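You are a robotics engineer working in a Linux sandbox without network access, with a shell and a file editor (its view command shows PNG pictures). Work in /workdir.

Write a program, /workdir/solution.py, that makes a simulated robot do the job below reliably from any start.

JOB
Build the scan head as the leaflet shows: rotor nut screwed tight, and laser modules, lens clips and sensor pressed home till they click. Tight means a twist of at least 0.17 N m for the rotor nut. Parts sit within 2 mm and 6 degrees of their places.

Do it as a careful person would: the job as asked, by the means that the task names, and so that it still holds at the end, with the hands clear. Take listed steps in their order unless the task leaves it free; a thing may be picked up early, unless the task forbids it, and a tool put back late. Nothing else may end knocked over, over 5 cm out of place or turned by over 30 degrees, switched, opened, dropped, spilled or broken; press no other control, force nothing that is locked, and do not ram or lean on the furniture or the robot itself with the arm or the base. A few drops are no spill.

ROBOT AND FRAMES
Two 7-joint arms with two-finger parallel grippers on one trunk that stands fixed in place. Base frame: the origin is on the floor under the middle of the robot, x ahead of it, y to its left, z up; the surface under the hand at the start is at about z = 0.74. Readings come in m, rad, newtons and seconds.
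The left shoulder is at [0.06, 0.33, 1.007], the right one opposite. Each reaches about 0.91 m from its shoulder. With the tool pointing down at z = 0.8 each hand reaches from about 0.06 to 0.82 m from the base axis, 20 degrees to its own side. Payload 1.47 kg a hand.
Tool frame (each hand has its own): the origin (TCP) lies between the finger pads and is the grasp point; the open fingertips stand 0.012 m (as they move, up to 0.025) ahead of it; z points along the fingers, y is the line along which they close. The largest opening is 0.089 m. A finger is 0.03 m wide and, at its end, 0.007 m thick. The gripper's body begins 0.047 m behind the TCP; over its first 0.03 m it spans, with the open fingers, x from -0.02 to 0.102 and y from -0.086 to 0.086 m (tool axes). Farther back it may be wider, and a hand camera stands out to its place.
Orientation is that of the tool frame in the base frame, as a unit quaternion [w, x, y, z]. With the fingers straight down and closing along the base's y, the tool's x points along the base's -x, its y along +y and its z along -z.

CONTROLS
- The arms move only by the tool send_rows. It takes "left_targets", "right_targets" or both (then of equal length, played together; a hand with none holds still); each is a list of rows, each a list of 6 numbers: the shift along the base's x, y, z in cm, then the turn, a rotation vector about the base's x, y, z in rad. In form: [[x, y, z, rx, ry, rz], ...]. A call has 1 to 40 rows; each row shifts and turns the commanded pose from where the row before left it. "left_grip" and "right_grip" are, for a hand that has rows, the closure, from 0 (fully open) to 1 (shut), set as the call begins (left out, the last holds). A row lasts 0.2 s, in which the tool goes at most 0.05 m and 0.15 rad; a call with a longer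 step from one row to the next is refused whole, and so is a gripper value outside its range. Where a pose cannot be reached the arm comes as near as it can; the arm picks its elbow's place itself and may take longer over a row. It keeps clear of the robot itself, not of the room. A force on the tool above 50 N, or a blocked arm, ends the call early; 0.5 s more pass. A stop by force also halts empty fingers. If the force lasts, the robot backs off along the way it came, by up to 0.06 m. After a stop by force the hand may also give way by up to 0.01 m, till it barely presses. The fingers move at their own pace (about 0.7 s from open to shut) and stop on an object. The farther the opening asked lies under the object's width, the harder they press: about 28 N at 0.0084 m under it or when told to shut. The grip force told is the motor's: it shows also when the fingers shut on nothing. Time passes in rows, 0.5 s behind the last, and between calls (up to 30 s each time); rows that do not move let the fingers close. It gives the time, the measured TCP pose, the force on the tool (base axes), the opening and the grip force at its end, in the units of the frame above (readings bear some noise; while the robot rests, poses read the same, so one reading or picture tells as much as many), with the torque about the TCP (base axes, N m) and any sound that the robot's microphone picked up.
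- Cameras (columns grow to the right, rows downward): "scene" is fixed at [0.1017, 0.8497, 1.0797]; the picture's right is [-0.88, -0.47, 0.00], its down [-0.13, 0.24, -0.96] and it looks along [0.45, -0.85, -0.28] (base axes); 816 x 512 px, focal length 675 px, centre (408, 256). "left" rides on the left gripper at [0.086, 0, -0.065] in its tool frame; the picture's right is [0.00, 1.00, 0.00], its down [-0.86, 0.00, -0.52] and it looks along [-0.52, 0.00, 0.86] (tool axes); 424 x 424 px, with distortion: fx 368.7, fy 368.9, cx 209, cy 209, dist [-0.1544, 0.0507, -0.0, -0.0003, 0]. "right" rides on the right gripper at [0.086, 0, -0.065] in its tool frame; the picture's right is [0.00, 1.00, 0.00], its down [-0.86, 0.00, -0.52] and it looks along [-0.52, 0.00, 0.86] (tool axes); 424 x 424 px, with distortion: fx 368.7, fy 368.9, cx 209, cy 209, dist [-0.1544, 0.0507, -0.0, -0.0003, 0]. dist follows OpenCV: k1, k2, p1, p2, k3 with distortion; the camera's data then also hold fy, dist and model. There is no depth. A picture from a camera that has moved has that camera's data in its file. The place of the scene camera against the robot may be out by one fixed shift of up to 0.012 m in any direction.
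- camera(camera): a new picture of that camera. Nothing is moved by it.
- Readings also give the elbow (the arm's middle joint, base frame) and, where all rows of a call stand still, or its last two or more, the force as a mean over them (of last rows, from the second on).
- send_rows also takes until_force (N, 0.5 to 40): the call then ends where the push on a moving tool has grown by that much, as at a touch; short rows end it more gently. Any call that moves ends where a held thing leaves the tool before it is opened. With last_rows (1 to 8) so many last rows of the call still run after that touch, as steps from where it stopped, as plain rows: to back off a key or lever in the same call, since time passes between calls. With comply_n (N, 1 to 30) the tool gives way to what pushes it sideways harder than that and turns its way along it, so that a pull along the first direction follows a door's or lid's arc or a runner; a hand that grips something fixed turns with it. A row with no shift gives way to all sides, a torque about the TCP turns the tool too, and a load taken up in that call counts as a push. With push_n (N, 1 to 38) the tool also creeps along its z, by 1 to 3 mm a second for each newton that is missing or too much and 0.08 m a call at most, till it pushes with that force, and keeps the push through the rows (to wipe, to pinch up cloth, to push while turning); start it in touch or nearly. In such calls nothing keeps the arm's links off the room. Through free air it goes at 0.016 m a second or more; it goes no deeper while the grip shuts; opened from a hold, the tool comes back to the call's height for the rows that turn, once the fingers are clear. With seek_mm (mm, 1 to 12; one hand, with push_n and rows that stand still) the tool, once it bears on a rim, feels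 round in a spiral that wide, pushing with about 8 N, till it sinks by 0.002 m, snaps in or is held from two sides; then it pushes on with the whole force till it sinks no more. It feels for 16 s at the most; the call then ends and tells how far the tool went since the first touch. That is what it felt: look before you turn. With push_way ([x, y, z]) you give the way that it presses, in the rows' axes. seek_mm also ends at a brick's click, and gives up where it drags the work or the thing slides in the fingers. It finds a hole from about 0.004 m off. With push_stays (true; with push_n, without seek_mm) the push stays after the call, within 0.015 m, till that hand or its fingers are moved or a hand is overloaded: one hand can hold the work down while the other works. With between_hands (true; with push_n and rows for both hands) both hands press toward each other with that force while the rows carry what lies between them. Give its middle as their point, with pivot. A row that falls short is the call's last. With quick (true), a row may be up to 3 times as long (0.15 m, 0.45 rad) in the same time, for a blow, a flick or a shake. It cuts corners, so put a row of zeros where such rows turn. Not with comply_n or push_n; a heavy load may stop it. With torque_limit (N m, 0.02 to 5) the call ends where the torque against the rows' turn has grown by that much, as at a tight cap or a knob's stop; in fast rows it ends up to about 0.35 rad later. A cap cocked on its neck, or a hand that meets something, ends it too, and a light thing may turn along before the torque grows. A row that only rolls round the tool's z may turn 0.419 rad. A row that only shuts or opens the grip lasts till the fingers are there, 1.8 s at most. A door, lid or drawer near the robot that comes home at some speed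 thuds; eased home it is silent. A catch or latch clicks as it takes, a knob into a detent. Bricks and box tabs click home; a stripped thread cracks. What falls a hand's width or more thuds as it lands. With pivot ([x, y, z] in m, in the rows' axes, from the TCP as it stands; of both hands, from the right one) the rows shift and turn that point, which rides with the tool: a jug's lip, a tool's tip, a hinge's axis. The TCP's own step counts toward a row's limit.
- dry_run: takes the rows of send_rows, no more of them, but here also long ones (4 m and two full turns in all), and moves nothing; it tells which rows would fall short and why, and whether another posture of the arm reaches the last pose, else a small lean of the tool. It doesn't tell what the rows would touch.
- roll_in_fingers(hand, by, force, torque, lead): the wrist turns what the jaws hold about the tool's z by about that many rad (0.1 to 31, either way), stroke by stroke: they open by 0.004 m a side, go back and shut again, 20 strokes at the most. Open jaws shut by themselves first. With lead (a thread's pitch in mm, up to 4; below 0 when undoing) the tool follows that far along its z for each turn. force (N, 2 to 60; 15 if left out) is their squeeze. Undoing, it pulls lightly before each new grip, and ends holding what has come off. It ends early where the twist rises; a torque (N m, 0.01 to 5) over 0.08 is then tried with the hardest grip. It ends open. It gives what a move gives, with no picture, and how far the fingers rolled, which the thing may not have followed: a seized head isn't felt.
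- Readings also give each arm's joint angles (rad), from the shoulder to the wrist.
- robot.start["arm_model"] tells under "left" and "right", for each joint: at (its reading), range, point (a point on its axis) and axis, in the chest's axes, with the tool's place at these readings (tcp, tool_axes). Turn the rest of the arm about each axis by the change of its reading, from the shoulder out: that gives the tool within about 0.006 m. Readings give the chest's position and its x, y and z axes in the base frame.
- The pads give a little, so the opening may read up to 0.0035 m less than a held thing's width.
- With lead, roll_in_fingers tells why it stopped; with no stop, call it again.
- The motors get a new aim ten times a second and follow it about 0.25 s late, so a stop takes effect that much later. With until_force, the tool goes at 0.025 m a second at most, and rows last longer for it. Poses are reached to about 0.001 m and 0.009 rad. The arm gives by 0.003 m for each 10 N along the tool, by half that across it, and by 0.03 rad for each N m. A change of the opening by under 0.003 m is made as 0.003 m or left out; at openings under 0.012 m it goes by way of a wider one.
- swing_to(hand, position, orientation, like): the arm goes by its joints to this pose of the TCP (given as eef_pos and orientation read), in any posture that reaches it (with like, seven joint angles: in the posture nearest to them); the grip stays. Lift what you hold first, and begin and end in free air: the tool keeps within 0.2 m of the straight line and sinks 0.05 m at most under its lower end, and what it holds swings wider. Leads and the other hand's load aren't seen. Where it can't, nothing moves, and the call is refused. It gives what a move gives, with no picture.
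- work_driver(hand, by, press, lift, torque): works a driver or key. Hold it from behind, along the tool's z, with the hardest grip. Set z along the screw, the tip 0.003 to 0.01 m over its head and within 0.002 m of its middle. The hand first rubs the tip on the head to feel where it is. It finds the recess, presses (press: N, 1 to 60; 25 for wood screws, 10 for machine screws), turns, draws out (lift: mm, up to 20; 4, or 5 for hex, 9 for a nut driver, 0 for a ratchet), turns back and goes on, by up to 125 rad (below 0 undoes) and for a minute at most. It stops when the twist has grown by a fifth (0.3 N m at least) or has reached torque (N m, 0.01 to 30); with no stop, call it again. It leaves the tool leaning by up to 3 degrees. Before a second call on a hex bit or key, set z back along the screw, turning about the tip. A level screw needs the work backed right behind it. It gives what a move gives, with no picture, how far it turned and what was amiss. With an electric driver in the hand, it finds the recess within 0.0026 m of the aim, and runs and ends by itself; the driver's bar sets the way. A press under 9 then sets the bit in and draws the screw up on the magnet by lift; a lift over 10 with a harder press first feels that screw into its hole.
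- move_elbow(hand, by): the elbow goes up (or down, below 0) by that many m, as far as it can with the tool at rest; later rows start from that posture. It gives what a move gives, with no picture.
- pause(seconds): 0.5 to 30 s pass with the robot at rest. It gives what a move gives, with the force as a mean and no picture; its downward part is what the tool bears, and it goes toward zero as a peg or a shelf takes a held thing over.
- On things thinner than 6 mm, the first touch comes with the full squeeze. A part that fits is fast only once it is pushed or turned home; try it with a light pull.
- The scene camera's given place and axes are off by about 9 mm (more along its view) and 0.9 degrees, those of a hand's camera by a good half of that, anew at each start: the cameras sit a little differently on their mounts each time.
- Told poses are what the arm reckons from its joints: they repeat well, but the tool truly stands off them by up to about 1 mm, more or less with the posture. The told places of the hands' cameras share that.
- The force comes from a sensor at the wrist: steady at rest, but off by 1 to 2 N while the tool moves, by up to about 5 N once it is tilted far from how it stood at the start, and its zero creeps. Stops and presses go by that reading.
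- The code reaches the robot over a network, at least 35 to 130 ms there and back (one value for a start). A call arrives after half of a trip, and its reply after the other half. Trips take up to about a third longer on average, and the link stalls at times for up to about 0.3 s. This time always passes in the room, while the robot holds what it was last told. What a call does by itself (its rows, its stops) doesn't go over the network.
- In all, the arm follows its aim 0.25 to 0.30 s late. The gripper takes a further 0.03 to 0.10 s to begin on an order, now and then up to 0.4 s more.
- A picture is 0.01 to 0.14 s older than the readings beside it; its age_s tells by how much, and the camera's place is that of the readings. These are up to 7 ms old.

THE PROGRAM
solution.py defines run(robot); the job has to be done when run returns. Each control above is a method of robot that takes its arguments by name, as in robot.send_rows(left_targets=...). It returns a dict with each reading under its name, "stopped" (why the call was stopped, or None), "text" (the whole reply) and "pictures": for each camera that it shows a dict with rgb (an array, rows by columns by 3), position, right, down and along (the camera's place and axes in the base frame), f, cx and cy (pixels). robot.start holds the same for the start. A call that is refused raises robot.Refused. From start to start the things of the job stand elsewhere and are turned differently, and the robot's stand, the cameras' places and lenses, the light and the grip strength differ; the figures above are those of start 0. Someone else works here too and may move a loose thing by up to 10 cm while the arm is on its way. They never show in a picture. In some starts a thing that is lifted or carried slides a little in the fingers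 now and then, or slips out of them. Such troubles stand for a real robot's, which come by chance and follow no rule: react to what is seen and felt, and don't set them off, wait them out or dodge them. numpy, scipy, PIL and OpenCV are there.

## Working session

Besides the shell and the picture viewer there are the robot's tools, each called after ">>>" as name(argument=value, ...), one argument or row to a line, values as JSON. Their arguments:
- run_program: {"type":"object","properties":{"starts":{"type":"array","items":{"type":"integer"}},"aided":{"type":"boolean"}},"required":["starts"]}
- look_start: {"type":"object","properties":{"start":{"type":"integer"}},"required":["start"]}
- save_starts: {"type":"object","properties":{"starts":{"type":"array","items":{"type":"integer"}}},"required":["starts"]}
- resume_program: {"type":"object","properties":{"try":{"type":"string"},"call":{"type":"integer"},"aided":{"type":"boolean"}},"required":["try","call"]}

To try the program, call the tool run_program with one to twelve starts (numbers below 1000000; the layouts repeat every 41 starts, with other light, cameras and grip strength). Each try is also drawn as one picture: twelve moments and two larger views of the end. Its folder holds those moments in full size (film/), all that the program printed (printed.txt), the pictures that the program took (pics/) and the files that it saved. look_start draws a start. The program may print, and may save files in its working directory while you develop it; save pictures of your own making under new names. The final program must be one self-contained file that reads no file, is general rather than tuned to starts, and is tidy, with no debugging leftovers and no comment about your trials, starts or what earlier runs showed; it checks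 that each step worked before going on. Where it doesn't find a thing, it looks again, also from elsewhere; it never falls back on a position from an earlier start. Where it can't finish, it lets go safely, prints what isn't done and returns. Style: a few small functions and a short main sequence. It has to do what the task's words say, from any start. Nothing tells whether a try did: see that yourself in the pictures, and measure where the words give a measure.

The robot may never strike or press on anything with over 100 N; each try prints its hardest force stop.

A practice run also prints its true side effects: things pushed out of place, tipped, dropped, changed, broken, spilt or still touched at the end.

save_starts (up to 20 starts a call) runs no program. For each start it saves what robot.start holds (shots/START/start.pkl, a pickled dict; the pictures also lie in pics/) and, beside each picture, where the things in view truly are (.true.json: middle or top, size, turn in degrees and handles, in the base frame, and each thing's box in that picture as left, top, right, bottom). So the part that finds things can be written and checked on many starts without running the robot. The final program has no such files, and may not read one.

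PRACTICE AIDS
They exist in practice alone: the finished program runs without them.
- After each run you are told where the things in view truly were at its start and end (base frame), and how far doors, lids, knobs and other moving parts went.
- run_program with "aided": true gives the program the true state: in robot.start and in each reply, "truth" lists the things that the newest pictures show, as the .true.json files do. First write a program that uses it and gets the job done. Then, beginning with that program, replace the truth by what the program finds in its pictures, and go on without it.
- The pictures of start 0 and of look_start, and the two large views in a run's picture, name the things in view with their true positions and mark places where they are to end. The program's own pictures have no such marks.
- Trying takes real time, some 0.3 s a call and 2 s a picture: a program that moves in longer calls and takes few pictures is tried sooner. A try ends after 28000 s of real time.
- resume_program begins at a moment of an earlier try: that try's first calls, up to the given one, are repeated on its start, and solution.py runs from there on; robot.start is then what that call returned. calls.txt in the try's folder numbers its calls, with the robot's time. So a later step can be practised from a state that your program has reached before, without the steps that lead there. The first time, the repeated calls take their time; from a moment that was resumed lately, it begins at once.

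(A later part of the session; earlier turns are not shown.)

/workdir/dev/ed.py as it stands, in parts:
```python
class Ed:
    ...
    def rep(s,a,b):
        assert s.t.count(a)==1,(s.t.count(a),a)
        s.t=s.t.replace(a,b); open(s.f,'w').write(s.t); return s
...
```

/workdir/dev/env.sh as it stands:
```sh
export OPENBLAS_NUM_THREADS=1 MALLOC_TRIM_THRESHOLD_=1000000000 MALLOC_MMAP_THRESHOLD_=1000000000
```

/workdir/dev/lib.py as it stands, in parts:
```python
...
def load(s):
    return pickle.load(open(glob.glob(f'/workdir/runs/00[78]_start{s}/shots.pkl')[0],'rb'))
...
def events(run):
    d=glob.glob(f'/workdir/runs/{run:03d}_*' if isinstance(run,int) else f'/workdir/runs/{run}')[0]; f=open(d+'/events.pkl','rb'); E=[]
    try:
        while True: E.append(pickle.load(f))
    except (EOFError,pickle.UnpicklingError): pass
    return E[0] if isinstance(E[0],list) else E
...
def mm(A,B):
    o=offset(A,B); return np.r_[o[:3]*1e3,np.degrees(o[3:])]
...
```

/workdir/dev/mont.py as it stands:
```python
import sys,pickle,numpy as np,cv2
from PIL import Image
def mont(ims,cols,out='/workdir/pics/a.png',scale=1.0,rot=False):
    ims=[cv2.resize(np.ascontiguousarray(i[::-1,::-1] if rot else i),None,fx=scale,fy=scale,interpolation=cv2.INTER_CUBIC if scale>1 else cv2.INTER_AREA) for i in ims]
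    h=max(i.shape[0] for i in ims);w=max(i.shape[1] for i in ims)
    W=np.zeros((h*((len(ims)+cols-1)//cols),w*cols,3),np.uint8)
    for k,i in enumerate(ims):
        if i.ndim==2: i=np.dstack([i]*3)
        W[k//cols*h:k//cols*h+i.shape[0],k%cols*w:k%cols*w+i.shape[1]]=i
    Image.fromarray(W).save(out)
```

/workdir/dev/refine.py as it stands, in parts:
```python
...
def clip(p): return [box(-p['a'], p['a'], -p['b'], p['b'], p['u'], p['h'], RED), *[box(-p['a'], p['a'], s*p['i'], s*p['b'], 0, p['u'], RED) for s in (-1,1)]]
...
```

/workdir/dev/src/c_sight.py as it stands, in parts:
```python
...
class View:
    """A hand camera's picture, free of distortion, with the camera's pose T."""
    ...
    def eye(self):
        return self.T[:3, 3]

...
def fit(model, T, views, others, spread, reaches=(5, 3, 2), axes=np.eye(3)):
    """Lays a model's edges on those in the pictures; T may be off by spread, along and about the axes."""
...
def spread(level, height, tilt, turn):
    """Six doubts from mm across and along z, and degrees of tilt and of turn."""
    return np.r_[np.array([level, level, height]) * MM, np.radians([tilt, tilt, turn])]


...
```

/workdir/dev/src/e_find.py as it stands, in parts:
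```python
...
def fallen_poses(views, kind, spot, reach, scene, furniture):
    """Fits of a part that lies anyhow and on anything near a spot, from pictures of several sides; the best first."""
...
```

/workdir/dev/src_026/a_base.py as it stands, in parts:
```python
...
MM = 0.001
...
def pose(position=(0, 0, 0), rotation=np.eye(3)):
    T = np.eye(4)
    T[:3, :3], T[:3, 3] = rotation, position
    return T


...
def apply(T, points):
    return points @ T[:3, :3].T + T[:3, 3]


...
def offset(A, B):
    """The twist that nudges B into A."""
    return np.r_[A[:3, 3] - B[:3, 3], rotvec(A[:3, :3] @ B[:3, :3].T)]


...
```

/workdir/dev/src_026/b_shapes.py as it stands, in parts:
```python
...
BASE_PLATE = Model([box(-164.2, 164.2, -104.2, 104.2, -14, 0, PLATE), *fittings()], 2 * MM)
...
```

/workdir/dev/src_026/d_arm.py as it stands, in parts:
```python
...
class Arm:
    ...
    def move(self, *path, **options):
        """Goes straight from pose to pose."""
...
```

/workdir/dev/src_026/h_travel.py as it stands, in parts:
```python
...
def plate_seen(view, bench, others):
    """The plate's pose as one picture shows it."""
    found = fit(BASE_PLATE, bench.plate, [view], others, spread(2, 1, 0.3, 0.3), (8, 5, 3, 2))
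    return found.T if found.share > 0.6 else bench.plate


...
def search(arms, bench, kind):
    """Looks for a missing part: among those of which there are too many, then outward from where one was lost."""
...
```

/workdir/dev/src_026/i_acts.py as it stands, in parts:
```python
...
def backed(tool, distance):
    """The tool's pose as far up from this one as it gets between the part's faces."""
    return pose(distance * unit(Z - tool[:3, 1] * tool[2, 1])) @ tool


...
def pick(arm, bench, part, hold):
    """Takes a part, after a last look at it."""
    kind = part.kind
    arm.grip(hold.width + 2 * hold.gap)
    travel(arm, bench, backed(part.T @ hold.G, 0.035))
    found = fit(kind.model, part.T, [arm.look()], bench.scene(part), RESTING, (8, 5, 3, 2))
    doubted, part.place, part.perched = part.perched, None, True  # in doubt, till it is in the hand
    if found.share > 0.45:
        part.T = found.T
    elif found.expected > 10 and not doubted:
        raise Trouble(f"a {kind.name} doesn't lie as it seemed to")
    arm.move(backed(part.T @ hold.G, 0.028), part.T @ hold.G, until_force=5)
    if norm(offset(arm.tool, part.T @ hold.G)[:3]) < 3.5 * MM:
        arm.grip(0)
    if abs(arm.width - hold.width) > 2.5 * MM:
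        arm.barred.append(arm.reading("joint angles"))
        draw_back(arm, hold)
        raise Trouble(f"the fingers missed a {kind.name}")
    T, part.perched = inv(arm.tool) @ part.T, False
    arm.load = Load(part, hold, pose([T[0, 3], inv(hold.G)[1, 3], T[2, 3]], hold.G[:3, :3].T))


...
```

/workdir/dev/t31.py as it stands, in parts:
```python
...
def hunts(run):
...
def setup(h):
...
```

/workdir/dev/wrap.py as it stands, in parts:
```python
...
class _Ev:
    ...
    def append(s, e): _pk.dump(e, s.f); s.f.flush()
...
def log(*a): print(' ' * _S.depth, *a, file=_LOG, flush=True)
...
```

View /workdir/pics/a.png

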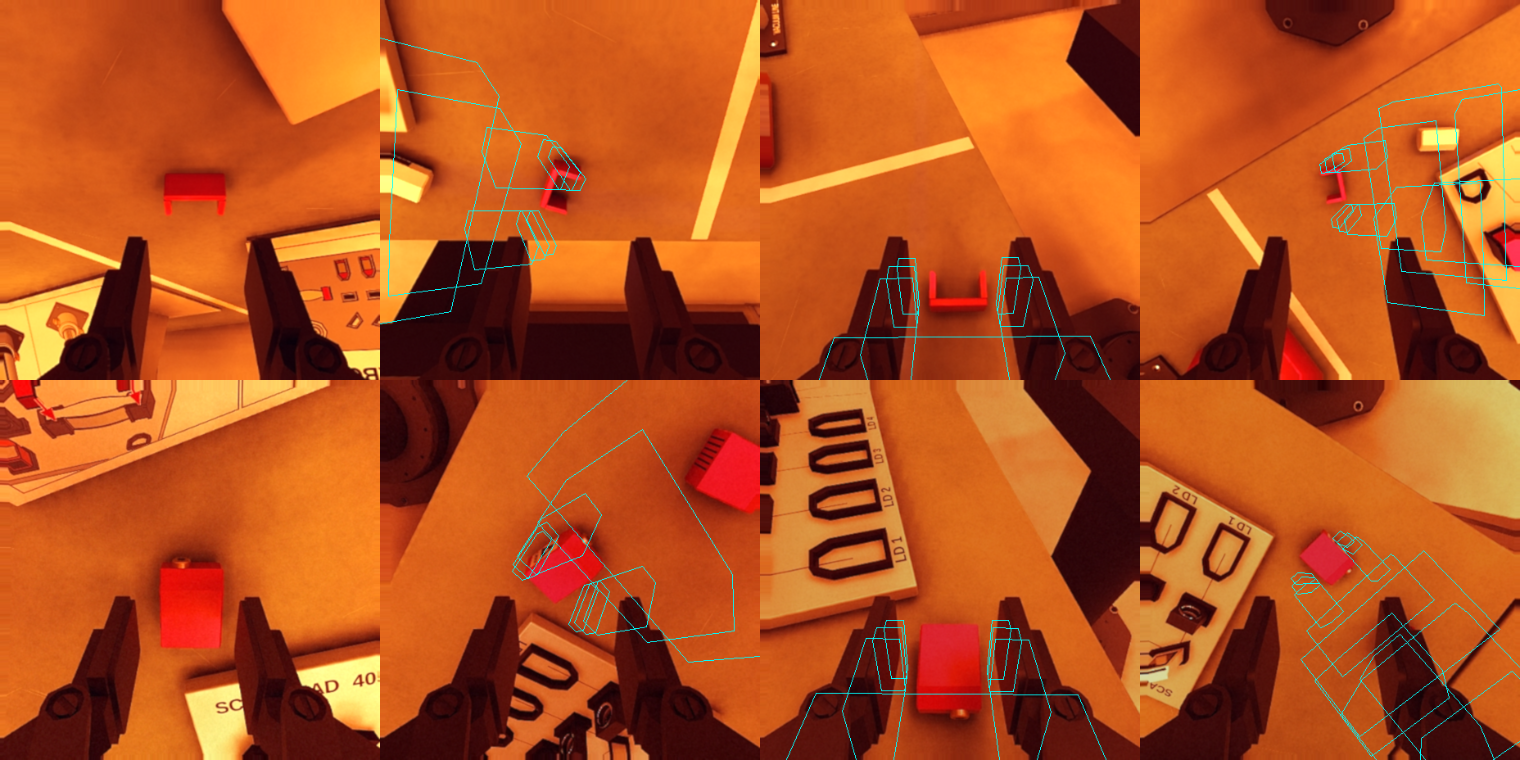

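```bash
cd /workdir/dev; . ./env.sh; cat > t58.py <<'E'
from lib import *
rows=[]
for run in sorted(r for r in os.listdir('/workdir/runs') if r[:3] in('023','024','025','026')):
    f=open(f'/workdir/runs/{run}/events.pkl','rb'); prev=None; plate=None; kind=None
    try:
      while True:
        e=pickle.load(f)
        if e['call']=='fit':
            kind=e['model']
            if kind=='plate': plate=e['T']
        if e['call']=='send_rows':
            s=e['side']; r=e['reply']
            if e['args'].get('until_force')==5 and prev is not None:
                T=pose(r[s+'_eef_pos'],Rotation.from_quat(np.roll(r[s+'_orientation'],-1)).as_matrix())
                want=prev[s+'_eef_pos'][2]+sum(x[2] for x in e['args'][s+'_targets'])/100
                rows.append(dict(run=run,n=e['n'],side=s,T=T,plate=plate,kind=kind,stop=bool(r['stopped']),short=T[2,3]-want,j=np.array(r[s+'_joint angles']),dt=r['clock']-prev['clock']))
            prev=r
        if e['call']=='swing_to': prev=e['reply']
    except (EOFError,pickle.UnpicklingError): pass
pickle.dump(rows,open('cache/descents.pkl','wb'))
print(len(rows),sum(r['stop'] for r in rows), sum(r['T'][2,2]>-.5 for r in rows))
for r in rows:
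    if r['stop'] : print(r['run'],r['n'],r['side'][0],r['kind'][:9],'lean',round(np.degrees(np.arccos(-r['T'][2,2].clip(-1)))),'z',(r['T'][:3,2]),'p',apply(inv(r['plate']),r['T'][:3,3])*1e3,'short %.1f'%(r['short']*1e3),'j',r['j'])
E
python t58.py
```

```text
1074 13 80
023_start19 166 l beam mirr lean 0 z [-0.  0. -1.] p [-210.16   -6.29   35.68] short 7.0 j [ 0.28  0.25  0.03  2.3  -0.01  0.59 -0.04]
023_start19 197 r beam mirr lean 0 z [ 0.  0. -1.] p [-209.56   -5.89   35.68] short 6.4 j [ 0.87  0.93  0.02  1.17 -0.02  1.04 -1.9 ]
023_start19 213 r beam mirr lean 0 z [ 0. -0. -1.] p [-209.76   -4.49   35.98] short 7.0 j [ 0.88  0.93 -0.    1.16  0.    1.05  1.23]
023_start19 243 l beam mirr lean 0 z [-0.  0. -1.] p [-211.83   -8.97   36.09] short 7.3 j [ 0.31  0.25  0.    2.3  -0.01  0.59 -0.04]
023_start19 255 r beam mirr lean 0 z [ 0.  0. -1.] p [-209.83   -8.46   35.09] short 5.3 j [ 0.87  0.92  0.    1.18 -0.    1.04 -1.9 ]
024_start21 397 l laser mod lean 65 z [ 0.39 -0.82 -0.42] p [-233.79  140.97   21.03] short 8.3 j [ 0.09  0.81  0.03  1.72  1.74  0.89 -2.47]
024_start25 864 r lens clip lean 65 z [ 0.06 -0.9  -0.42] p [268.61 -98.47  16.72] short 1.0 j [ 0.65  0.75 -0.03  1.84 -0.87  1.45  2.66]
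025_start31 603 r laser mod lean 65 z [-0.29 -0.86 -0.43] p [271.15 -73.98  27.34] short 9.6 j [ 0.59  0.84 -0.04  1.61 -0.59  1.68  2.71]
025_start31 1431 l sensor lean 65 z [-0.28 -0.86 -0.42] p [ 253.7  -144.8    14.81] short 1.6 j [ 0.73  0.82  0.05  1.74  1.66  0.93 -2.49]
026_start44 246 l laser mod lean 65 z [-0.24 -0.87 -0.42] p [-229.64 -106.56   21.46] short 8.8 j [-0.35  0.5   0.02  2.27  0.87  1.34 -2.83]
026_start45 576 r lens clip lean 65 z [-0.3  -0.85 -0.43] p [ 228.21 -135.29   21.7 ] short 8.2 j [ 0.71  0.78 -0.03  1.74 -0.48  1.67  2.81]
026_start45 599 l lens clip lean 65 z [-0.28 -0.86 -0.42] p [ 227.98 -135.3    21.27] short 9.2 j [ 0.69  0.77  0.04  1.8   1.63  0.96 -2.5 ]
026_start45 678 r sensor lean 65 z [ 0.51 -0.75 -0.42] p [237.21 -60.9   14.84] short 1.2 j [ 0.74  0.56 -0.01  2.22 -1.27  1.21  2.75]
```

```bash
cd /workdir/dev; . ./env.sh; python - <<'E'
from lib import *
rows=pickle.load(open('cache/descents.pkl','rb'))
for r in sorted(rows,key=lambda r:np.arctan2(r['T'][1,2],r['T'][0,2])):
    if r['T'][2,2]>-.5 and r['T'][1,2]<0.3: print(r['run'][-7:],r['n'],r['side'][0],r['kind'][:9],'z',(r['T'][:3,2]),'xz %.1f'%r['T'][2,0],'p',(r['T'][:3,3]*1e3).round(),'short %.1f'%(r['short']*1e3),'dt %.1f'%r['dt'],'STOP' if r['stop'] else '')
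E
```

```text
start27 274 l collimato z [-0.8  -0.44 -0.42] xz 0.9 p [449. 208. 766.] short 0.2 dt 2.1 
start27 512 l laser mod z [-0.78 -0.46 -0.43] xz 0.9 p [467. 265. 767.] short 0.1 dt 2.1 
start30 306 l laser mod z [-0.77 -0.47 -0.43] xz 0.9 p [466. 266. 766.] short 0.4 dt 2.1 
start26 253 l laser mod z [-0.69 -0.59 -0.42] xz 0.9 p [500. 248. 772.] short 0.0 dt 2.2 
start42 889 l lens clip z [-0.61 -0.67 -0.42] xz 0.9 p [492. 137. 768.] short 0.6 dt 2.8 
start21 1280 r lens clip z [-0.58 -0.69 -0.42] xz 0.9 p [ 436. -420.  768.] short 0.6 dt 2.2 
start39 656 r lens clip z [-0.55 -0.72 -0.42] xz 0.9 p [ 498. -485.  767.] short 0.2 dt 2.7 
start43 386 l laser mod z [-0.54 -0.73 -0.41] xz 0.9 p [489. 218. 766.] short 0.6 dt 3.8 
start27 386 l laser mod z [-0.54 -0.73 -0.42] xz 0.9 p [494. 226. 766.] short 0.2 dt 2.2 
start41 235 l laser mod z [-0.53 -0.74 -0.42] xz 0.9 p [479. 326. 766.] short -0.1 dt 2.3 
start15 343 l laser mod z [-0.42 -0.8  -0.42] xz 0.9 p [451. 144. 767.] short -0.3 dt 2.2 
start22 802 r lens clip z [-0.41 -0.81 -0.42] xz 0.9 p [ 399. -397.  768.] short -0.1 dt 2.1 
start45 576 r lens clip z [-0.3  -0.85 -0.43] xz 0.9 p [ 411. -198.  775.] short 8.2 dt 3.6 STOP
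start22 237 l laser mod z [-0.3  -0.85 -0.43] xz 0.9 p [547. 116. 772.] short 0.3 dt 2.2 
start31 603 r laser mod z [-0.29 -0.86 -0.43] xz 0.9 p [ 478. -240.  782.] short 9.6 dt 2.2 STOP
start31 1431 l sensor z [-0.28 -0.86 -0.42] xz 0.9 p [ 403. -224.  769.] short 1.6 dt 2.7 STOP
start45 599 l lens clip z [-0.28 -0.86 -0.42] xz 0.9 p [ 411. -198.  776.] short 9.2 dt 3.1 STOP
start44 246 l laser mod z [-0.24 -0.87 -0.42] xz 0.9 p [394. 260. 775.] short 8.8 dt 2.3 STOP
start37 212 l laser mod z [-0.22 -0.88 -0.43] xz 0.9 p [487. 218. 767.] short 0.5 dt 2.3 
start24 856 r lens clip z [-0.13 -0.9  -0.42] xz 0.9 p [ 496. -308.  767.] short -0.3 dt 2.2 
start22 818 r lens clip z [-0.02 -0.9  -0.43] xz 0.9 p [ 628. -396.  768.] short 0.2 dt 2.2 
start25 864 r lens clip z [ 0.06 -0.9  -0.42] xz 0.9 p [ 501. -239.  769.] short 1.0 dt 2.5 STOP
start41 300 l laser mod z [ 0.28 -0.86 -0.43] xz 0.9 p [577. -54. 772.] short 0.4 dt 2.3 
start21 397 l laser mod z [ 0.39 -0.82 -0.42] xz 0.9 p [691. 115. 775.] short 8.3 dt 2.3 STOP
start30 241 l laser mod z [ 0.39 -0.82 -0.42] xz 0.9 p [630. 209. 767.] short -0.1 dt 2.2 
start32 420 l laser mod z [ 0.46 -0.78 -0.42] xz 0.9 p [547. 218. 766.] short 0.1 dt 2.2 
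start17 321 l laser mod z [ 0.5  -0.76 -0.42] xz 0.9 p [654. 202. 767.] short -0.4 dt 2.2 
start45 678 r sensor z [ 0.51 -0.75 -0.42] xz 0.9 p [ 485. -208.  768.] short 1.2 dt 3.1 STOP
start31 303 l laser mod z [ 0.54 -0.73 -0.42] xz 0.9 p [579. 288. 766.] short -0.3 dt 2.3 
start23 1114 r sensor z [ 0.54 -0.73 -0.43] xz 0.9 p [ 435. -204.  768.] short 0.4 dt 2.3 
start15 483 r laser mod z [ 0.54 -0.73 -0.42] xz 0.9 p [437.   4. 771.] short 0.0 dt 2.2 
start39 265 r laser mod z [ 0.6  -0.68 -0.42] xz 0.9 p [437.  77. 772.] short -0.1 dt 2.2 
start32 439 l laser mod z [ 0.6  -0.67 -0.43] xz 0.9 p [568. 261. 772.] short 0.1 dt 2.1 
start42 250 r laser mod z [ 0.62 -0.66 -0.42] xz 0.9 p [520. 121. 765.] short -0.2 dt 2.3 
start38 422 l laser mod z [ 0.67 -0.61 -0.42] xz 0.9 p [613. 233. 766.] short -0.4 dt 2.3 
start27 341 l laser mod z [ 0.75 -0.5  -0.43] xz 0.9 p [626. 250. 771.] short -0.9 dt 2.1 
start43 702 l sensor z [ 0.76 -0.49 -0.43] xz 0.9 p [ 452. -257.  767.] short 0.0 dt 2.7 
start42 945 l sensor z [ 0.77 -0.49 -0.42] xz 0.9 p [ 453. -356.  766.] short 0.3 dt 2.9 
start30 683 l lens clip z [ 0.8  -0.42 -0.42] xz 0.9 p [ 478. -260.  767.] short -0.4 dt 2.1 
start45 312 l laser mod z [ 0.81 -0.4  -0.42] xz 0.9 p [674. 316. 766.] short -0.1 dt 2.1 
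start36 328 r laser mod z [ 0.83 -0.37 -0.42] xz 0.9 p [571. 147. 771.] short 0.1 dt 2.3 
start45 333 l laser mod z [ 0.83 -0.36 -0.43] xz 0.9 p [624. 358. 772.] short 0.0 dt 2.2 
start36 398 r laser mod z [ 0.85 -0.32 -0.43] xz 0.9 p [560. 164. 771.] short -0.2 dt 2.2 
start32 287 r laser mod z [ 0.89 -0.16 -0.43] xz 0.9 p [549. 255. 766.] short -0.3 dt 2.1 
start22 290 r laser mod z [ 0.89 -0.15 -0.42] xz 0.9 p [584. 151. 767.] short 0.2 dt 2.2 
start37 628 l sensor z [ 0.9  -0.09 -0.42] xz 0.9 p [ 487. -280.  766.] short -0.2 dt 3.7 
start25 986 l sensor z [ 0.9  -0.08 -0.42] xz 0.9 p [ 589. -228.  767.] short 0.0 dt 2.1 
start38 369 r laser mod z [ 0.9  -0.08 -0.42] xz 0.9 p [461. 265. 772.] short 0.3 dt 2.3 
start38 313 r laser mod z [ 0.9  -0.08 -0.42] xz 0.9 p [552. 264. 771.] short 0.1 dt 2.3 
start22 412 l laser mod z [ 0.9   0.13 -0.42] xz 0.9 p [676. 154. 767.] short 1.2 dt 2.1 
```

```bash
cd /workdir/dev; . ./env.sh; cat > /tmp/e.py <<'E'
from ed import Ed
e=Ed('src/i_acts.py')
e.rep("""    arm.move(backed(part.T @ hold.G, 0.028), part.T @ hold.G, until_force=5)
    if norm(offset(arm.tool, part.T @ hold.G)[:3]) < 3.5 * MM:
""","""    goal = part.T @ hold.G
    if arm.move(backed(goal, 0.028), goal, until_force=5):  # the fingertips may have met the bench, and given way
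        arm.move(backed(goal, 1.5 * MM), until_force=5)
    if norm(offset(arm.tool, goal)[:3]) < 3.5 * MM:
""")
E
PYTHONPATH=. python /tmp/e.py; grep -n -B12 -A22 "> hunt" ../runs/026_start39/log.txt | cut -c1-210 | head -60; python - <<'E'
from t31 import *
h=pickle.load(open('cache/h1.pkl','rb')); print(type(h), h.keys() if isinstance(h,dict) else len(h))
E
```

```text
172-   #212 send l 1 {'left_grip': 0.55} t=437 p=[ 270.1  580.1 1050.1] F=[ 0.2  0.1 -0.6] M=[-0.04  0.04  0.  ] w=40.0  
173-   #217 send l 4 {'until_force': 8} t=454 p=[427.4  54.3 804.3] F=[ 0.  -0.1 -0.6] M=[-0.01  0.   -0.01] w=40.0  
174-   fit[pick] pic#218 share=0.79/132 moved=[-1.89  1.05  0.13  0.5   0.1   0.12] truth-prior=[-0.91  0.68 -0.08] tilt=90 yaw=113.0
175-   #219 send l 2 {'until_force': 5} t=456 p=[425.3  55.2 768.4] F=[ 0.4 -0.1 -0.5] M=[-0.01  0.05 -0.01] w=40.0  
176-   #220 send l 1 {'left_grip': 1.0} t=457 p=[425.2  55.2 768.9] F=[ 0.2  0.  -0.2] M=[ 0.01  0.03 -0.01] w=30.0  
177-  > set_down ['left'] n=220 real=607 cpu=84
178-   #222 swin l 0  t=460 p=[431.6  61.5 819.1] F=[ 0.5  0.4 -0.6] M=[-0.07  0.07 -0.02] w=0.0 STOP the held thing left the tool 
179-   TROUBLE set_down a move was stopped: stopped (left hand): the held thing left the tool; the commanded pose is now the measured one
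180-  > recover ['left'] n=222 real=609 cpu=84
181-   #223 send l 1 {'left_grip': 1.0} t=461 p=[431.5  61.5 819.2] F=[ 0.2 -0.1 -0.5] M=[ 0.    0.04 -0.02] w=0.0  
182-   #224 send l 1 {'left_grip': 0.55} t=462 p=[431.5  61.5 819.2] F=[ 0.1 -0.2 -0.5] M=[ 0.01  0.03 -0.02] w=40.0  
183-   LOSE laser module [431.39  61.72 800.47]
184:   > hunt ['laser module'] n=225 real=610 cpu=84
185-    fit[plate_seen] pic#233 share=1.00/601 moved=[-1.6   1.14  0.2   0.02  0.18  0.08] 
186-    fit[plate_seen] pic#233 share=1.00/457 moved=[-1.67  1.22  0.35  0.1   0.05  0.12] 
187-    fit[plate_seen] pic#233 share=0.91/526 moved=[-1.68  1.31  0.29 -0.06 -0.01  0.06] 
188-    fit[plate_seen] pic#233 share=0.53/776 moved=[-1.68  1.34  0.85 -0.35  0.12  0.08] 
189-    fallen views=4 ev=3.1 3.0 share=0.55
190-    HUNT laser module 0.09 None None
191-  > search ['laser module'] n=233 real=1058 cpu=182
192-  > inspect ['laser module'] n=235 real=1150 cpu=201
193-  > next_step ['laser module'] n=237 real=1258 cpu=218
194-   step ('left', 'lean', 25, 65, 'w', 0.03, 'place', None, 0.11, 'at [429.99  58.58 750.8 ] up [ 1.   -0.    0.01] to [460.89  50.66 760.  ]')
195-  > pick ['left', 'laser module'] n=237 real=1283 cpu=222
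196-   #238 send l 1 {'left_grip': 0.55} t=548 p=[437.5  68.1 848. ] F=[ 0.1  0.2 -0.2] M=[-0.04  0.02 -0.01] w=40.0  
197-   #241 send l 1 {'until_force': 8} t=551 p=[428.6  68.6 807.4] F=[ 0.1  0.1 -0.7] M=[-0.12 -0.01  0.02] w=40.0  
198-   fit[pick] pic#242 share=0.71/165 moved=[-0.45  0.15 -0.66  0.04 -0.19  0.18] truth-prior=[ 0.01 -0.58 -0.8 ] tilt=90 yaw=92.0
199-   #243 send l 2 {'until_force': 5} t=554 p=[427.9  68.8 772.2] F=[0.4 0.  0.1] M=[-0.05  0.04 -0.01] w=40.0  
200-   #244 send l 1 {'left_grip': 1.0} t=555 p=[427.7  68.9 772.1] F=[ 0.3 -0.2 -0.1] M=[-0.07  0.04 -0.01] w=30.0  
201-  > set_down ['left'] n=244 real=1291 cpu=222
202-   #248 send l 3 {'until_force': 8} t=565 p=[434.8  47.  802.1] F=[-0.3  0.5 -1.6] M=[ 0.03 -0.12 -0.1 ] w=30.0  
203-   #249 send l 10 {'until_force': 3} t=568 p=[435.1  46.9 772. ] F=[-0.4  0.5 -0.8] M=[ 0.04 -0.12 -0.1 ] w=30.0 STOP the force on the tool changed by as much as was asked 
204-   #250 send l 1 {'left_grip': 0.55} t=569 p=[435.   46.9 772. ] F=[-0.3  0.5 -0.9] M=[ 0.04 -0.12 -0.08] w=40.0  
205-  > inspect ['laser module'] n=251 real=1297 cpu=222
206-  > next_step ['laser module'] n=255 real=1339 cpu=231
--
253-   #310 send l 1 {'left_grip': 0.55} t=690 p=[519.   91.6 847.7] F=[ 0.2  0.  -0.6] M=[-0.01  0.03 -0.01] w=40.0  
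254-   #313 send l 2 {'until_force': 8} t=697 p=[495.1  92.3 801.7] F=[-0.6  0.3 -1.1] M=[ 0.   -0.17 -0.05] w=40.0  
255-   fit[pick] pic#314 share=0.72/126 moved=[-0.69  0.    0.27  0.02 -0.14  0.19] truth-prior=[ 0.34  0.3  -0.1 ] tilt=90 yaw=-161.0
256-   #315 send l 2 {'until_force': 5} t=700 p=[494.3  92.3 766.9] F=[-0.5  0.5 -1.1] M=[-0.02 -0.17 -0.07] w=40.0  
257-   #316 send l 1 {'left_grip': 1.0} t=701 p=[494.3  92.2 767. ] F=[-0.5  0.5 -0.9] M=[-0.02 -0.16 -0.09] w=30.0  
258-  > set_down ['left'] n=316 real=1456 cpu=248
259-   #319 swin l 0  t=706 p=[512.2 103.3 839.5] F=[ 0.7 -1.1  0.1] M=[ 0.12  0.07 -0.01] w=0.0 STOP the held thing left the tool 
260-   TROUBLE set_down a move was stopped: stopped (left hand): the held thing left the tool; the commanded pose is now the measured one
261-  > recover ['left'] n=319 real=1459 cpu=248
262-   #320 send l 1 {'left_grip': 1.0} t=707 p=[511.4 104.7 839.5] F=[ 0.5 -0.1 -0.2] M=[0.03 0.08 0.  ] w=0.0  
263-   #321 send l 1 {'left_grip': 0.55} t=708 p=[511.3 104.7 839.5] F=[ 0.4 -0.3 -0.2] M=[ 0.05  0.07 -0.01] w=40.0  
264-   LOSE laser module [501.05 115.26 823.69]
265:   > hunt ['laser module'] n=322 real=1460 cpu=248
266-    fit[plate_seen] pic#330 share=0.96/237 moved=[-1.71  1.4   0.04 -0.1   0.08  0.11] 
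267-    fit[plate_seen] pic#330 share=0.99/173 moved=[-1.37  1.66  0.17 -0.01  0.03  0.17] 
268-    fit[plate_seen] pic#330 share=0.75/290 moved=[-1.81  1.66  0.23 -0.04 -0.06  0.03] 
269-    fit[plate_seen] pic#330 share=0.51/587 moved=[-1.74  2.11  0.42 -0.17  0.11  0.07] 
270-    fallen views=4 ev=7.8 7.8 share=0.70
271-    HUNT laser module 0.09 (array([572.23, 189.28, 755.  ]), array([0., 0., 1.]), False) (array([ 2.23, -1.72,  0.  ]), 0)
272-  > inspect ['laser module'] n=330 real=2458 cpu=366
273-  > next_step ['laser module'] n=332 real=2504 cpu=379
274-   step ('left', 'lean', 0, 0, 'w', 0.02, 'place', 1, 0.04, 'at [569.98 191.46 755.45] up [-0. -0.  1.] to [430.79 -85.91 753.69]')
275-  > pick ['left', 'laser module'] n=332 real=2504 cpu=379
276-   #333 send l 1 {'left_grip': 0.66} t=754 p=[581.9 196.9 852.3] F=[ 0.2 -0.1 -0.1] M=[-0.01  0.03 -0.01] w=30.0  
<class 'tuple'> 1
```

```bash
cd /workdir/runs; python3 - <<'E'
import glob,re,numpy as np
for f in sorted(glob.glob('02[456]*/log.txt')):
    L=open(f).read().split('\n'); out=[]; last=''
    for i,l in enumerate(L):
        if '> put_in' in l:
            for x in L[i:i+8]:
                m=re.search(r'plate_seen.*share=([\d.]+)/(\d+) moved=\[(.*?)\]',x)
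                if m: v=np.array(m[3].split(),float); out.append((float(m[1]),np.hypot(*v[:2]),v[5])); break
    o=np.array(out); print(f[:11],'minshare %.2f'%o[:,0].min(),' '.join('%.1f'%d for d in o[:,1]),'yaw %.2f'%abs(o[:,2]).max())
E
```

```text
024_start21 minshare 0.70 0.2 2.0 1.6 0.3 0.9 1.0 1.7 1.7 2.1 1.6 1.7 1.6 0.2 1.1 0.3 0.8 1.7 0.9 1.6 yaw 0.43
024_start22 minshare 0.80 0.2 0.4 1.0 0.9 0.1 0.7 0.6 0.7 0.7 1.3 0.9 1.1 0.4 0.2 0.4 0.4 0.7 0.5 0.7 yaw 0.34
024_start23 minshare 0.86 0.8 0.7 0.8 0.7 0.4 0.6 0.4 0.4 0.5 0.7 0.6 0.4 0.4 0.3 0.2 0.2 0.2 0.3 1.5 yaw 0.10
024_start24 minshare 0.71 0.4 1.6 1.4 1.3 1.2 1.4 1.4 1.4 1.4 1.6 1.4 1.5 0.1 0.2 0.1 2.5 1.5 2.4 2.9 yaw 0.73
024_start25 minshare 0.76 0.6 0.7 0.7 0.8 0.9 0.8 0.7 0.3 0.5 0.5 0.5 0.5 0.1 0.3 0.2 0.4 0.4 0.1 0.7 yaw 0.14
024_start26 minshare 0.85 1.5 1.2 1.2 1.2 1.3 1.2 0.9 1.0 1.5 1.3 1.4 1.7 yaw 0.11
025_start27 minshare 0.74 0.8 0.9 0.7 0.6 0.9 1.0 1.0 0.6 0.8 0.9 0.9 0.8 0.3 0.3 0.3 yaw 0.08
025_start28 minshare 0.69 1.2 0.1 0.2 0.1 0.4 0.4 0.7 0.4 0.5 0.4 0.4 0.4 0.2 0.3 yaw 0.12
025_start29 minshare 0.87 0.2 0.9 1.1 1.1 0.6 1.1 0.8 0.7 0.7 0.8 0.9 0.7 0.0 0.1 0.1 0.3 0.2 0.1 0.3 yaw 0.06
025_start30 minshare 0.73 0.6 0.1 1.1 0.9 0.8 0.8 0.7 0.6 0.4 0.6 0.5 0.7 0.3 0.3 0.4 0.6 0.2 0.3 0.8 yaw 0.22
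025_start31 minshare 0.76 1.0 1.3 1.1 1.2 1.3 1.3 1.1 1.2 0.2 1.3 1.5 1.4 0.7 1.7 2.1 1.7 1.8 1.5 2.3 yaw 0.66
025_start32 minshare 0.80 0.3 0.6 0.5 0.7 0.6 0.4 0.3 0.5 0.5 0.2 0.7 0.6 0.3 1.1 2.0 2.1 2.1 2.1 3.3 yaw 0.67
026_start33 minshare 0.76 0.6 0.7 0.8 0.8 0.6 0.7 0.7 0.6 0.8 0.5 0.9 0.7 0.2 0.8 0.8 0.4 0.5 0.3 0.3 yaw 0.21
026_start34 minshare 0.72 0.4 0.8 0.6 0.6 0.5 0.4 0.5 0.7 0.5 0.5 0.5 yaw 0.12
026_start35 minshare 0.85 0.1 1.4 1.1 0.3 0.1 1.1 1.2 1.2 1.4 yaw 0.07
026_start36 minshare 0.74 0.4 0.2 0.3 0.2 0.2 0.0 0.4 0.6 0.6 0.8 0.3 0.2 0.3 0.1 0.3 0.4 0.3 0.4 0.3 0.2 0.7 yaw 0.14
026_start37 minshare 0.84 0.9 1.3 1.3 1.3 0.8 1.0 1.2 1.1 0.9 1.1 1.2 0.9 0.4 0.3 0.2 0.4 1.3 0.2 1.1 yaw 0.14
026_start38 minshare 0.86 0.3 0.7 0.6 1.1 1.2 1.6 1.5 1.9 1.5 1.4 1.5 1.7 0.3 0.7 0.8 0.9 0.7 0.9 0.7 0.7 0.6 0.7 0.9 yaw 0.25
026_start39 minshare 0.83 0.1 2.1 1.9 0.3 0.1 2.2 1.8 0.2 1.5 1.3 1.6 1.1 0.2 0.3 0.1 0.4 0.3 0.3 0.4 0.4 yaw 0.17
026_start41 minshare 0.87 0.1 1.4 0.8 0.8 0.3 0.9 0.9 1.2 0.7 0.8 0.6 0.9 1.5 1.6 0.4 1.5 0.5 yaw 0.10
026_start42 minshare 0.86 0.4 0.0 1.6 0.2 0.2 0.3 1.0 0.1 1.3 1.4 1.1 1.0 0.2 0.4 0.4 0.2 0.3 0.2 0.5 yaw 0.09
026_start43 minshare 0.89 0.2 0.3 0.3 0.9 0.7 0.6 0.5 0.6 0.4 0.6 0.7 0.7 0.4 0.2 0.4 0.5 0.5 0.3 0.2 yaw 0.16
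026_start44 minshare 0.75 1.2 0.3 1.2 1.5 1.3 1.3 1.2 1.2 1.4 yaw 0.16
026_start45 minshare 0.79 0.1 0.5 0.4 0.3 0.5 0.5 0.1 0.3 0.3 0.3 0.4 0.1 0.4 1.6 2.0 1.7 1.5 1.9 1.9 yaw 0.70
```

```bash
cd /workdir/dev; . ./env.sh; sed -i 's/return found.T if found.share > 0.6 else bench.plate/return found.T if found.share > 0.35 else bench.plate/' src/h_travel.py; cat > t59.py <<'E'
import t31
from t31 import *
sh=[]
for run in ('026_start39','026_start36','026_start38','026_start42','026_start43'):
    H=hunts(run)
    for h in H:
        S=[round(f['share'],2) for f in h['fits']]
        if min(S)>.6: continue
        out=[]
        for thr in (.6,.35):
            views=[]; plate=h['fits'][0]['T0']
            for c,f in zip(h['cams'],h['fits']):
                v=View(c['pic'],f['width'],inv(f['told'])@f['cam'])
                if f['share']>thr: v.T=plate@inv(f['T'])@v.T
                views.append(v)
            _,spot,scene,furn=setup(h)
            F=fallen_poses(views,KIND[h['kind']],spot,h['reach'],scene,furn); out.append((round(float(F[0].evidence),1),(apply(F[0].T,KIND[h['kind']].middle)*1e3).round().tolist()))
        print(run,h['n'],h['kind'],S,[(mm(f['T'],f['T0'])[:3]).round(1).tolist() for f in h['fits']],out,flush=True)
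E
python t59.py
```

```text
026_start39 225 laser module [np.float64(1.0), np.float64(1.0), np.float64(0.91), np.float64(0.53)] [[-1.6, 1.1, 0.2], [-1.7, 1.2, 0.3], [-1.7, 1.3, 0.3], [-1.7, 1.3, 0.9]] [(3.2, [363.0, 92.0, 750.0]), (6.6, [364.0, 89.0, 750.0])]
026_start39 322 laser module [np.float64(0.96), np.float64(0.99), np.float64(0.75), np.float64(0.51)] [[-1.7, 1.4, 0.0], [-1.4, 1.7, 0.2], [-1.8, 1.7, 0.2], [-1.7, 2.1, 0.4]] [(7.8, [572.0, 189.0, 756.0]), (10.1, [572.0, 189.0, 756.0])]
026_start39 478 laser module [np.float64(0.97), np.float64(0.81), np.float64(0.83), np.float64(0.56)] [[-1.2, 0.8, 0.2], [-1.5, 1.8, 0.3], [-2.0, 1.8, -0.0], [-1.4, 2.2, 0.2]] [(7.9, [558.0, 104.0, 755.0]), (10.6, [559.0, 103.0, 755.0])]
026_start36 248 laser module [np.float64(1.0), np.float64(1.0), np.float64(0.46), np.float64(0.31)] [[-0.8, 0.5, -0.1], [0.0, 0.8, -0.1], [-1.0, 0.8, 0.1], [-0.3, 1.0, 0.9]] [(-4.7, [535.0, 136.0, 771.0]), (-5.3, [535.0, 140.0, 765.0])]
026_start42 277 laser module [np.float64(1.0), np.float64(1.0), np.float64(0.68), np.float64(0.31)] [[-1.4, 1.4, 0.1], [-1.3, 1.6, 0.7], [-0.8, 1.7, 0.5], [-1.1, 1.2, 0.5]] [(5.3, [429.0, 171.0, 749.0]), (5.3, [429.0, 171.0, 749.0])]
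026_start43 229 collimator lens [np.float64(1.0), np.float64(1.0), np.float64(0.87), np.float64(0.37)] [[-0.7, 0.5, 0.9], [-0.1, 0.2, 0.3], [-0.2, 0.3, 0.5], [-0.1, 0.5, 0.6]] [(6.5, [417.0, 250.0, 756.0]), (9.0, [417.0, 250.0, 756.0])]
026_start43 442 laser module [np.float64(0.0), np.float64(0.01), np.float64(0.03), np.float64(0.0)] [[0.0, 0.0, 0.0], [-0.1, 0.2, -0.0], [1.2, -0.6, 0.1], [0.7, -0.8, 0.4]] [(8.7, [662.0, 307.0, 750.0]), (8.7, [662.0, 307.0, 750.0])]
```

```bash
cd /workdir/dev; . ./env.sh; cat > t60.py <<'E'
from t31 import *
runs=sorted(r for r in os.listdir('/workdir/runs') if r[:3] in('024','025','026') and r[-2:] not in('34','35','44'))[int(sys.argv[1])::2]
for run in runs:
    for h in hunts(run):
        S=[round(float(f['share']),2) for f in h['fits']]
        if min(S)>.6 or max(S)<.25 or 'None None' in h['line'] or h['reach']<.05: continue
        k=KIND[h['kind']]; views,spot,scene,furn=setup(h); plate=scene[0][1]
        at=np.array(re.findall(r'-?[\d.]+',h['line'].split('array(')[1])[:3],float)/1e3
        T=fallen_poses(views,k,np.r_[at[:2],.768],.006,scene,furn)[0].T; out=[]
        for thr,carry in ((.6,0),(.25,0),(.25,1),(9,0)):
            views=[]; err=np.eye(4)
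            for c,f in zip(h['cams'],h['fits']):
                v=View(c['pic'],f['width'],inv(f['told'])@f['cam'])
                if f['share']>thr: err=plate@inv(f['T'])
                elif not carry: err=np.eye(4)
                v.T=err@v.T; views.append(v)
            out.append(round(float(fit(k.model,T,views,scene,spread(5,5,12,12),(8,6,4,3,2,2,2)).evidence),1))
        print(run,h['n'],h['kind'][:6],S,''.join(c['side'][0] for c in h['cams']),out,flush=True)
E
(python t60.py 0 > /tmp/o0 2>&1 & python t60.py 1 > /tmp/o1 2>&1; wait); cat /tmp/o0 /tmp/o1 | cut -c1-160
```

```text
024_start21 439 laser  [1.0, 1.0, 0.73, 0.4] llll [4.7, 8.4, 8.4, 8.9]
024_start21 1177 lens c [1.0, 0.99, 0.86, 0.5] llll [2.0, 4.2, 4.2, 4.0]
024_start23 221 laser  [0.92, 0.99, 0.87, 0.5] llll [5.1, 6.9, 6.9, 7.2]
024_start23 266 laser  [0.87, 0.29, 0.1, 0.27] llll [8.9, 6.8, 3.7, 12.7]
024_start23 304 laser  [0.99, 0.99, 0.86, 0.54] llll [9.4, 9.2, 9.2, 9.4]
024_start25 891 lens c [0.47, 0.46, 1.0, 0.99] rrrr [8.1, 8.3, 8.3, 8.2]
025_start29 306 laser  [0.98, 0.72, 0.72, 0.47] llll [7.7, 10.9, 10.9, 11.6]
026_start39 322 laser  [0.96, 0.99, 0.75, 0.51] llll [7.8, 10.0, 10.0, 10.4]
026_start39 478 laser  [0.97, 0.81, 0.83, 0.56] rlll [7.9, 11.0, 11.0, 8.9]
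026_start42 277 laser  [1.0, 1.0, 0.68, 0.31] llll [4.8, 6.7, 6.7, 8.0]
024_start22 784 lens c [0.25, 0.75, 1.0, 1.0] rrrr [10.2, 10.4, 10.4, 10.7]
024_start22 855 lens c [0.53, 0.62, 0.99, 1.0] rrrr [6.3, 7.5, 7.5, 7.0]
024_start24 918 sensor [0.43, 0.46, 0.98, 0.99] rrrr [3.7, 7.0, 7.0, 7.7]
024_start26 321 laser  [0.99, 0.03, 0.0, 0.2] llll [7.9, 7.9, 9.0, 8.9]
024_start26 411 laser  [1.0, 0.0, 0.07, 0.33] llll [12.0, 8.0, 8.0, 11.2]
024_start26 436 laser  [1.0, 0.44, 0.42, 0.36] llll [2.7, 3.6, 3.6, 7.8]
024_start26 506 laser  [1.0, 0.2, 0.0, 0.45] llll [5.7, 3.9, 5.2, 6.9]
024_start26 594 laser  [0.76, 0.99, 0.69, 0.26] llll [8.2, 11.6, 11.6, 12.4]
024_start26 633 laser  [0.75, 1.0, 0.8, 0.25] llll [4.8, 4.8, 7.3, 9.2]
025_start30 514 clamp  [0.51, 0.23, 0.69, 1.0] rrrr [7.5, 7.7, 8.0, 7.9]
025_start32 212 laser  [1.0, 1.0, 0.84, 0.52] llll [10.9, 11.3, 11.3, 11.7]
026_start43 229 collim [1.0, 1.0, 0.87, 0.37] llll [6.9, 9.0, 9.0, 9.2]
```

```bash
cd /workdir/dev; . ./env.sh; cat > t60.py <<'E'
from t31 import *
runs=sorted(r for r in os.listdir('/workdir/runs') if r[:3] in('024','025','026') and r[-2:] not in('34','35','44'))[int(sys.argv[1])::2]
for run in runs:
    for h in hunts(run):
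        S=[round(float(f['share']),2) for f in h['fits']]
        if 'None None' in h['line'] or h['reach']<.05: continue
        k=KIND[h['kind']]; views,spot,scene,furn=setup(h); plate=scene[0][1]
        at=np.array(re.findall(r'-?[\d.]+',h['line'].split('array(')[1])[:3],float)/1e3
        T=fallen_poses(views,k,np.r_[at[:2],.768],.006,scene,furn)[0].T; out=[]; sh=[]
        out.append(round(float(fit(k.model,T,views,scene,spread(5,5,12,12),(8,6,4,3,2,2,2)).evidence),1))
        for mode in (0,1):
            views=[View(c['pic'],f['width'],inv(f['told'])@f['cam']) for c,f in zip(h['cams'],h['fits'])]
            for side in ('left','right')*mode:
                own=[v for v,c in zip(views,h['cams']) if c['side']==side]
                if own:
                    f=fit(BASE_PLATE,plate,own,scene[1:],spread(2,1,.3,.3),(8,5,3,2)); sh.append(round(float(f.share),2))
                    for v in own*int(f.share>.35): v.T=plate@inv(f.T)@v.T
            out.append(round(float(fit(k.model,T,views,scene,spread(5,5,12,12),(8,6,4,3,2,2,2)).evidence),1))
        print(run[-2:],h['n'],h['kind'][:6],sh,''.join(c['side'][0] for c in h['cams']),out,flush=True)
E
(python t60.py 0 > /tmp/o0 2>&1 & python t60.py 1 > /tmp/o1 2>&1; wait); paste /tmp/o0 /tmp/o1 | cut -c1-160
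```

```text
21 120 beam m [0.97] llll [8.4, 8.3, 8.4]	22 467 laser  [0.01] llll [10.8, 10.8, 10.8]
21 242 collim [0.98, 0.9] llrr [5.0, 3.4, 4.6]	22 596 polygo [0.9, 0.91] rlrr [17.6, 17.6, 17.7]
21 439 laser  [0.62] llll [4.7, 8.9, 8.9]	22 695 long s [0.85] rrrr [14.2, 14.0, 14.1]
21 775 clamp  [0.95, 0.98] rlrr [10.3, 8.7, 10.1]	22 784 lens c [0.52] rrrr [10.2, 10.7, 10.7]
21 1177 lens c [0.72] llll [2.0, 4.0, 3.5]	22 855 lens c [0.7] rrrr [6.3, 7.0, 7.0]
21 1327 sensor [0.83, 0.85] rlll [9.7, 7.6, 8.6]	22 876 lens c [0.96] rrrr [9.7, 9.6, 9.6]
23 221 laser  [0.77] llll [5.1, 7.2, 7.2]	22 908 lens c [0.91] rrrr [10.6, 10.3, 10.3]
23 266 laser  [0.38] llll [8.9, 12.7, 11.3]	22 1197 sensor [0.91] rrrr [6.6, 7.3, 7.4]
23 304 laser  [0.76] llll [9.4, 9.4, 9.2]	24 536 long s [0.94, 0.91] rlrr [10.8, 8.5, 10.8]
23 708 clamp  [0.9, 0.96] rlrr [6.6, 6.6, 7.0]	24 918 sensor [0.63] rrrr [3.7, 7.7, 7.7]
23 801 long s [0.92, 0.91] rllr [9.5, 9.4, 9.7]	26 321 laser  [0.27] llll [7.9, 8.9, 8.9]
23 1074 sensor [0.78, 0.92] rlrr [8.2, 8.0, 8.2]	26 411 laser  [0.29] llll [12.0, 11.2, 11.2]
25 151 collim [0.96] llll [6.6, 6.6, 6.6]	26 436 laser  [0.46] llll [2.7, 7.8, 6.4]
25 328 laser  [0.81] ll [7.4, 5.3, 5.8]	26 506 laser  [0.29] llll [5.7, 6.9, 6.9]
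25 377 laser  [0.73] llll [7.7, 6.9, 6.9]	26 594 laser  [0.51] llll [8.2, 12.4, 12.3]
25 615 clamp  [0.98, 0.98] rllr [9.9, 9.3, 10.1]	26 633 laser  [0.42] llll [4.8, 9.2, 8.9]
25 725 long s [0.92, 0.93] llrr [10.6, 10.4, 10.4]	26 721 polygo [0.86, 0.88] rlrr [15.9, 12.1, 15.9]
25 891 lens c [0.61] rrrr [8.1, 8.2, 8.2]	30 440 polygo [0.86, 0.86] rlrr [16.2, 13.8, 16.0]
25 994 sensor [0.76] rrrr [9.9, 9.7, 9.7]	30 514 clamp  [0.37] rrrr [7.5, 7.9, 7.9]
27 228 collim [0.92] llll [7.5, 7.7, 7.4]	30 553 rotor  [0.95, 0.96] rlrr [4.3, 4.7, 4.8]
27 409 laser  [0.85] llll [12.3, 12.1, 12.2]	30 662 lens c [0.9] rrrr [9.8, 10.2, 10.3]
27 622 long s [0.96, 0.98] rlrr [9.0, 8.2, 8.3]	30 780 sensor [0.91] rrrr [9.1, 9.6, 9.6]
29 306 laser  [0.69] llll [7.7, 11.6, 10.8]	32 212 laser  [0.79] llll [10.9, 11.7, 11.7]
29 471 polygo [0.91, 0.89] rlrr [15.9, 13.5, 15.9]	32 521 rotor  [0.97, 0.95] rlrr [-0.0, -0.0, -0.0]
29 556 clamp  [0.85] rrrr [6.4, 6.6, 6.5]	32 569 rotor  [0.97, 0.95] rlrr [-0.0, -0.0, -0.0]
29 652 long s [0.91, 0.9] rlrr [8.0, 6.9, 8.4]	32 644 long s [0.97, 0.96] rlrr [14.2, 14.4, 14.3]
29 752 lens c [0.86] rrrr [7.1, 7.3, 7.4]	43 229 collim [0.66] llll [6.9, 9.2, 9.2]
29 889 sensor [0.88] rrrr [2.5, 2.5, 2.5]	43 442 laser  [0.02] llll [8.6, 8.6, 8.6]
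29 927 sensor [0.94] rrrr [7.3, 7.1, 7.1]	
31 163 collim [0.95] llll [6.6, 6.3, 6.4]	
31 345 laser  [0.88] llll [12.0, 12.0, 11.9]	
31 1106 lens c [0.82] rrrr [10.7, 10.6, 10.6]	
31 1322 lens c [0.96, 0.95] rlrr [6.3, 6.9, 6.7]	
39 322 laser  [0.71] llll [7.8, 10.4, 9.7]	
39 478 laser  [0.69, 0.97] rlll [7.9, 8.9, 11.3]	
42 277 laser  [0.48] llll [4.8, 8.0, 8.1]	
42 353 laser  [0.82] llll [7.4, 9.3, 9.2]	
42 476 laser  [0.92, 0.89] llrr [11.3, 9.7, 11.2]	
```

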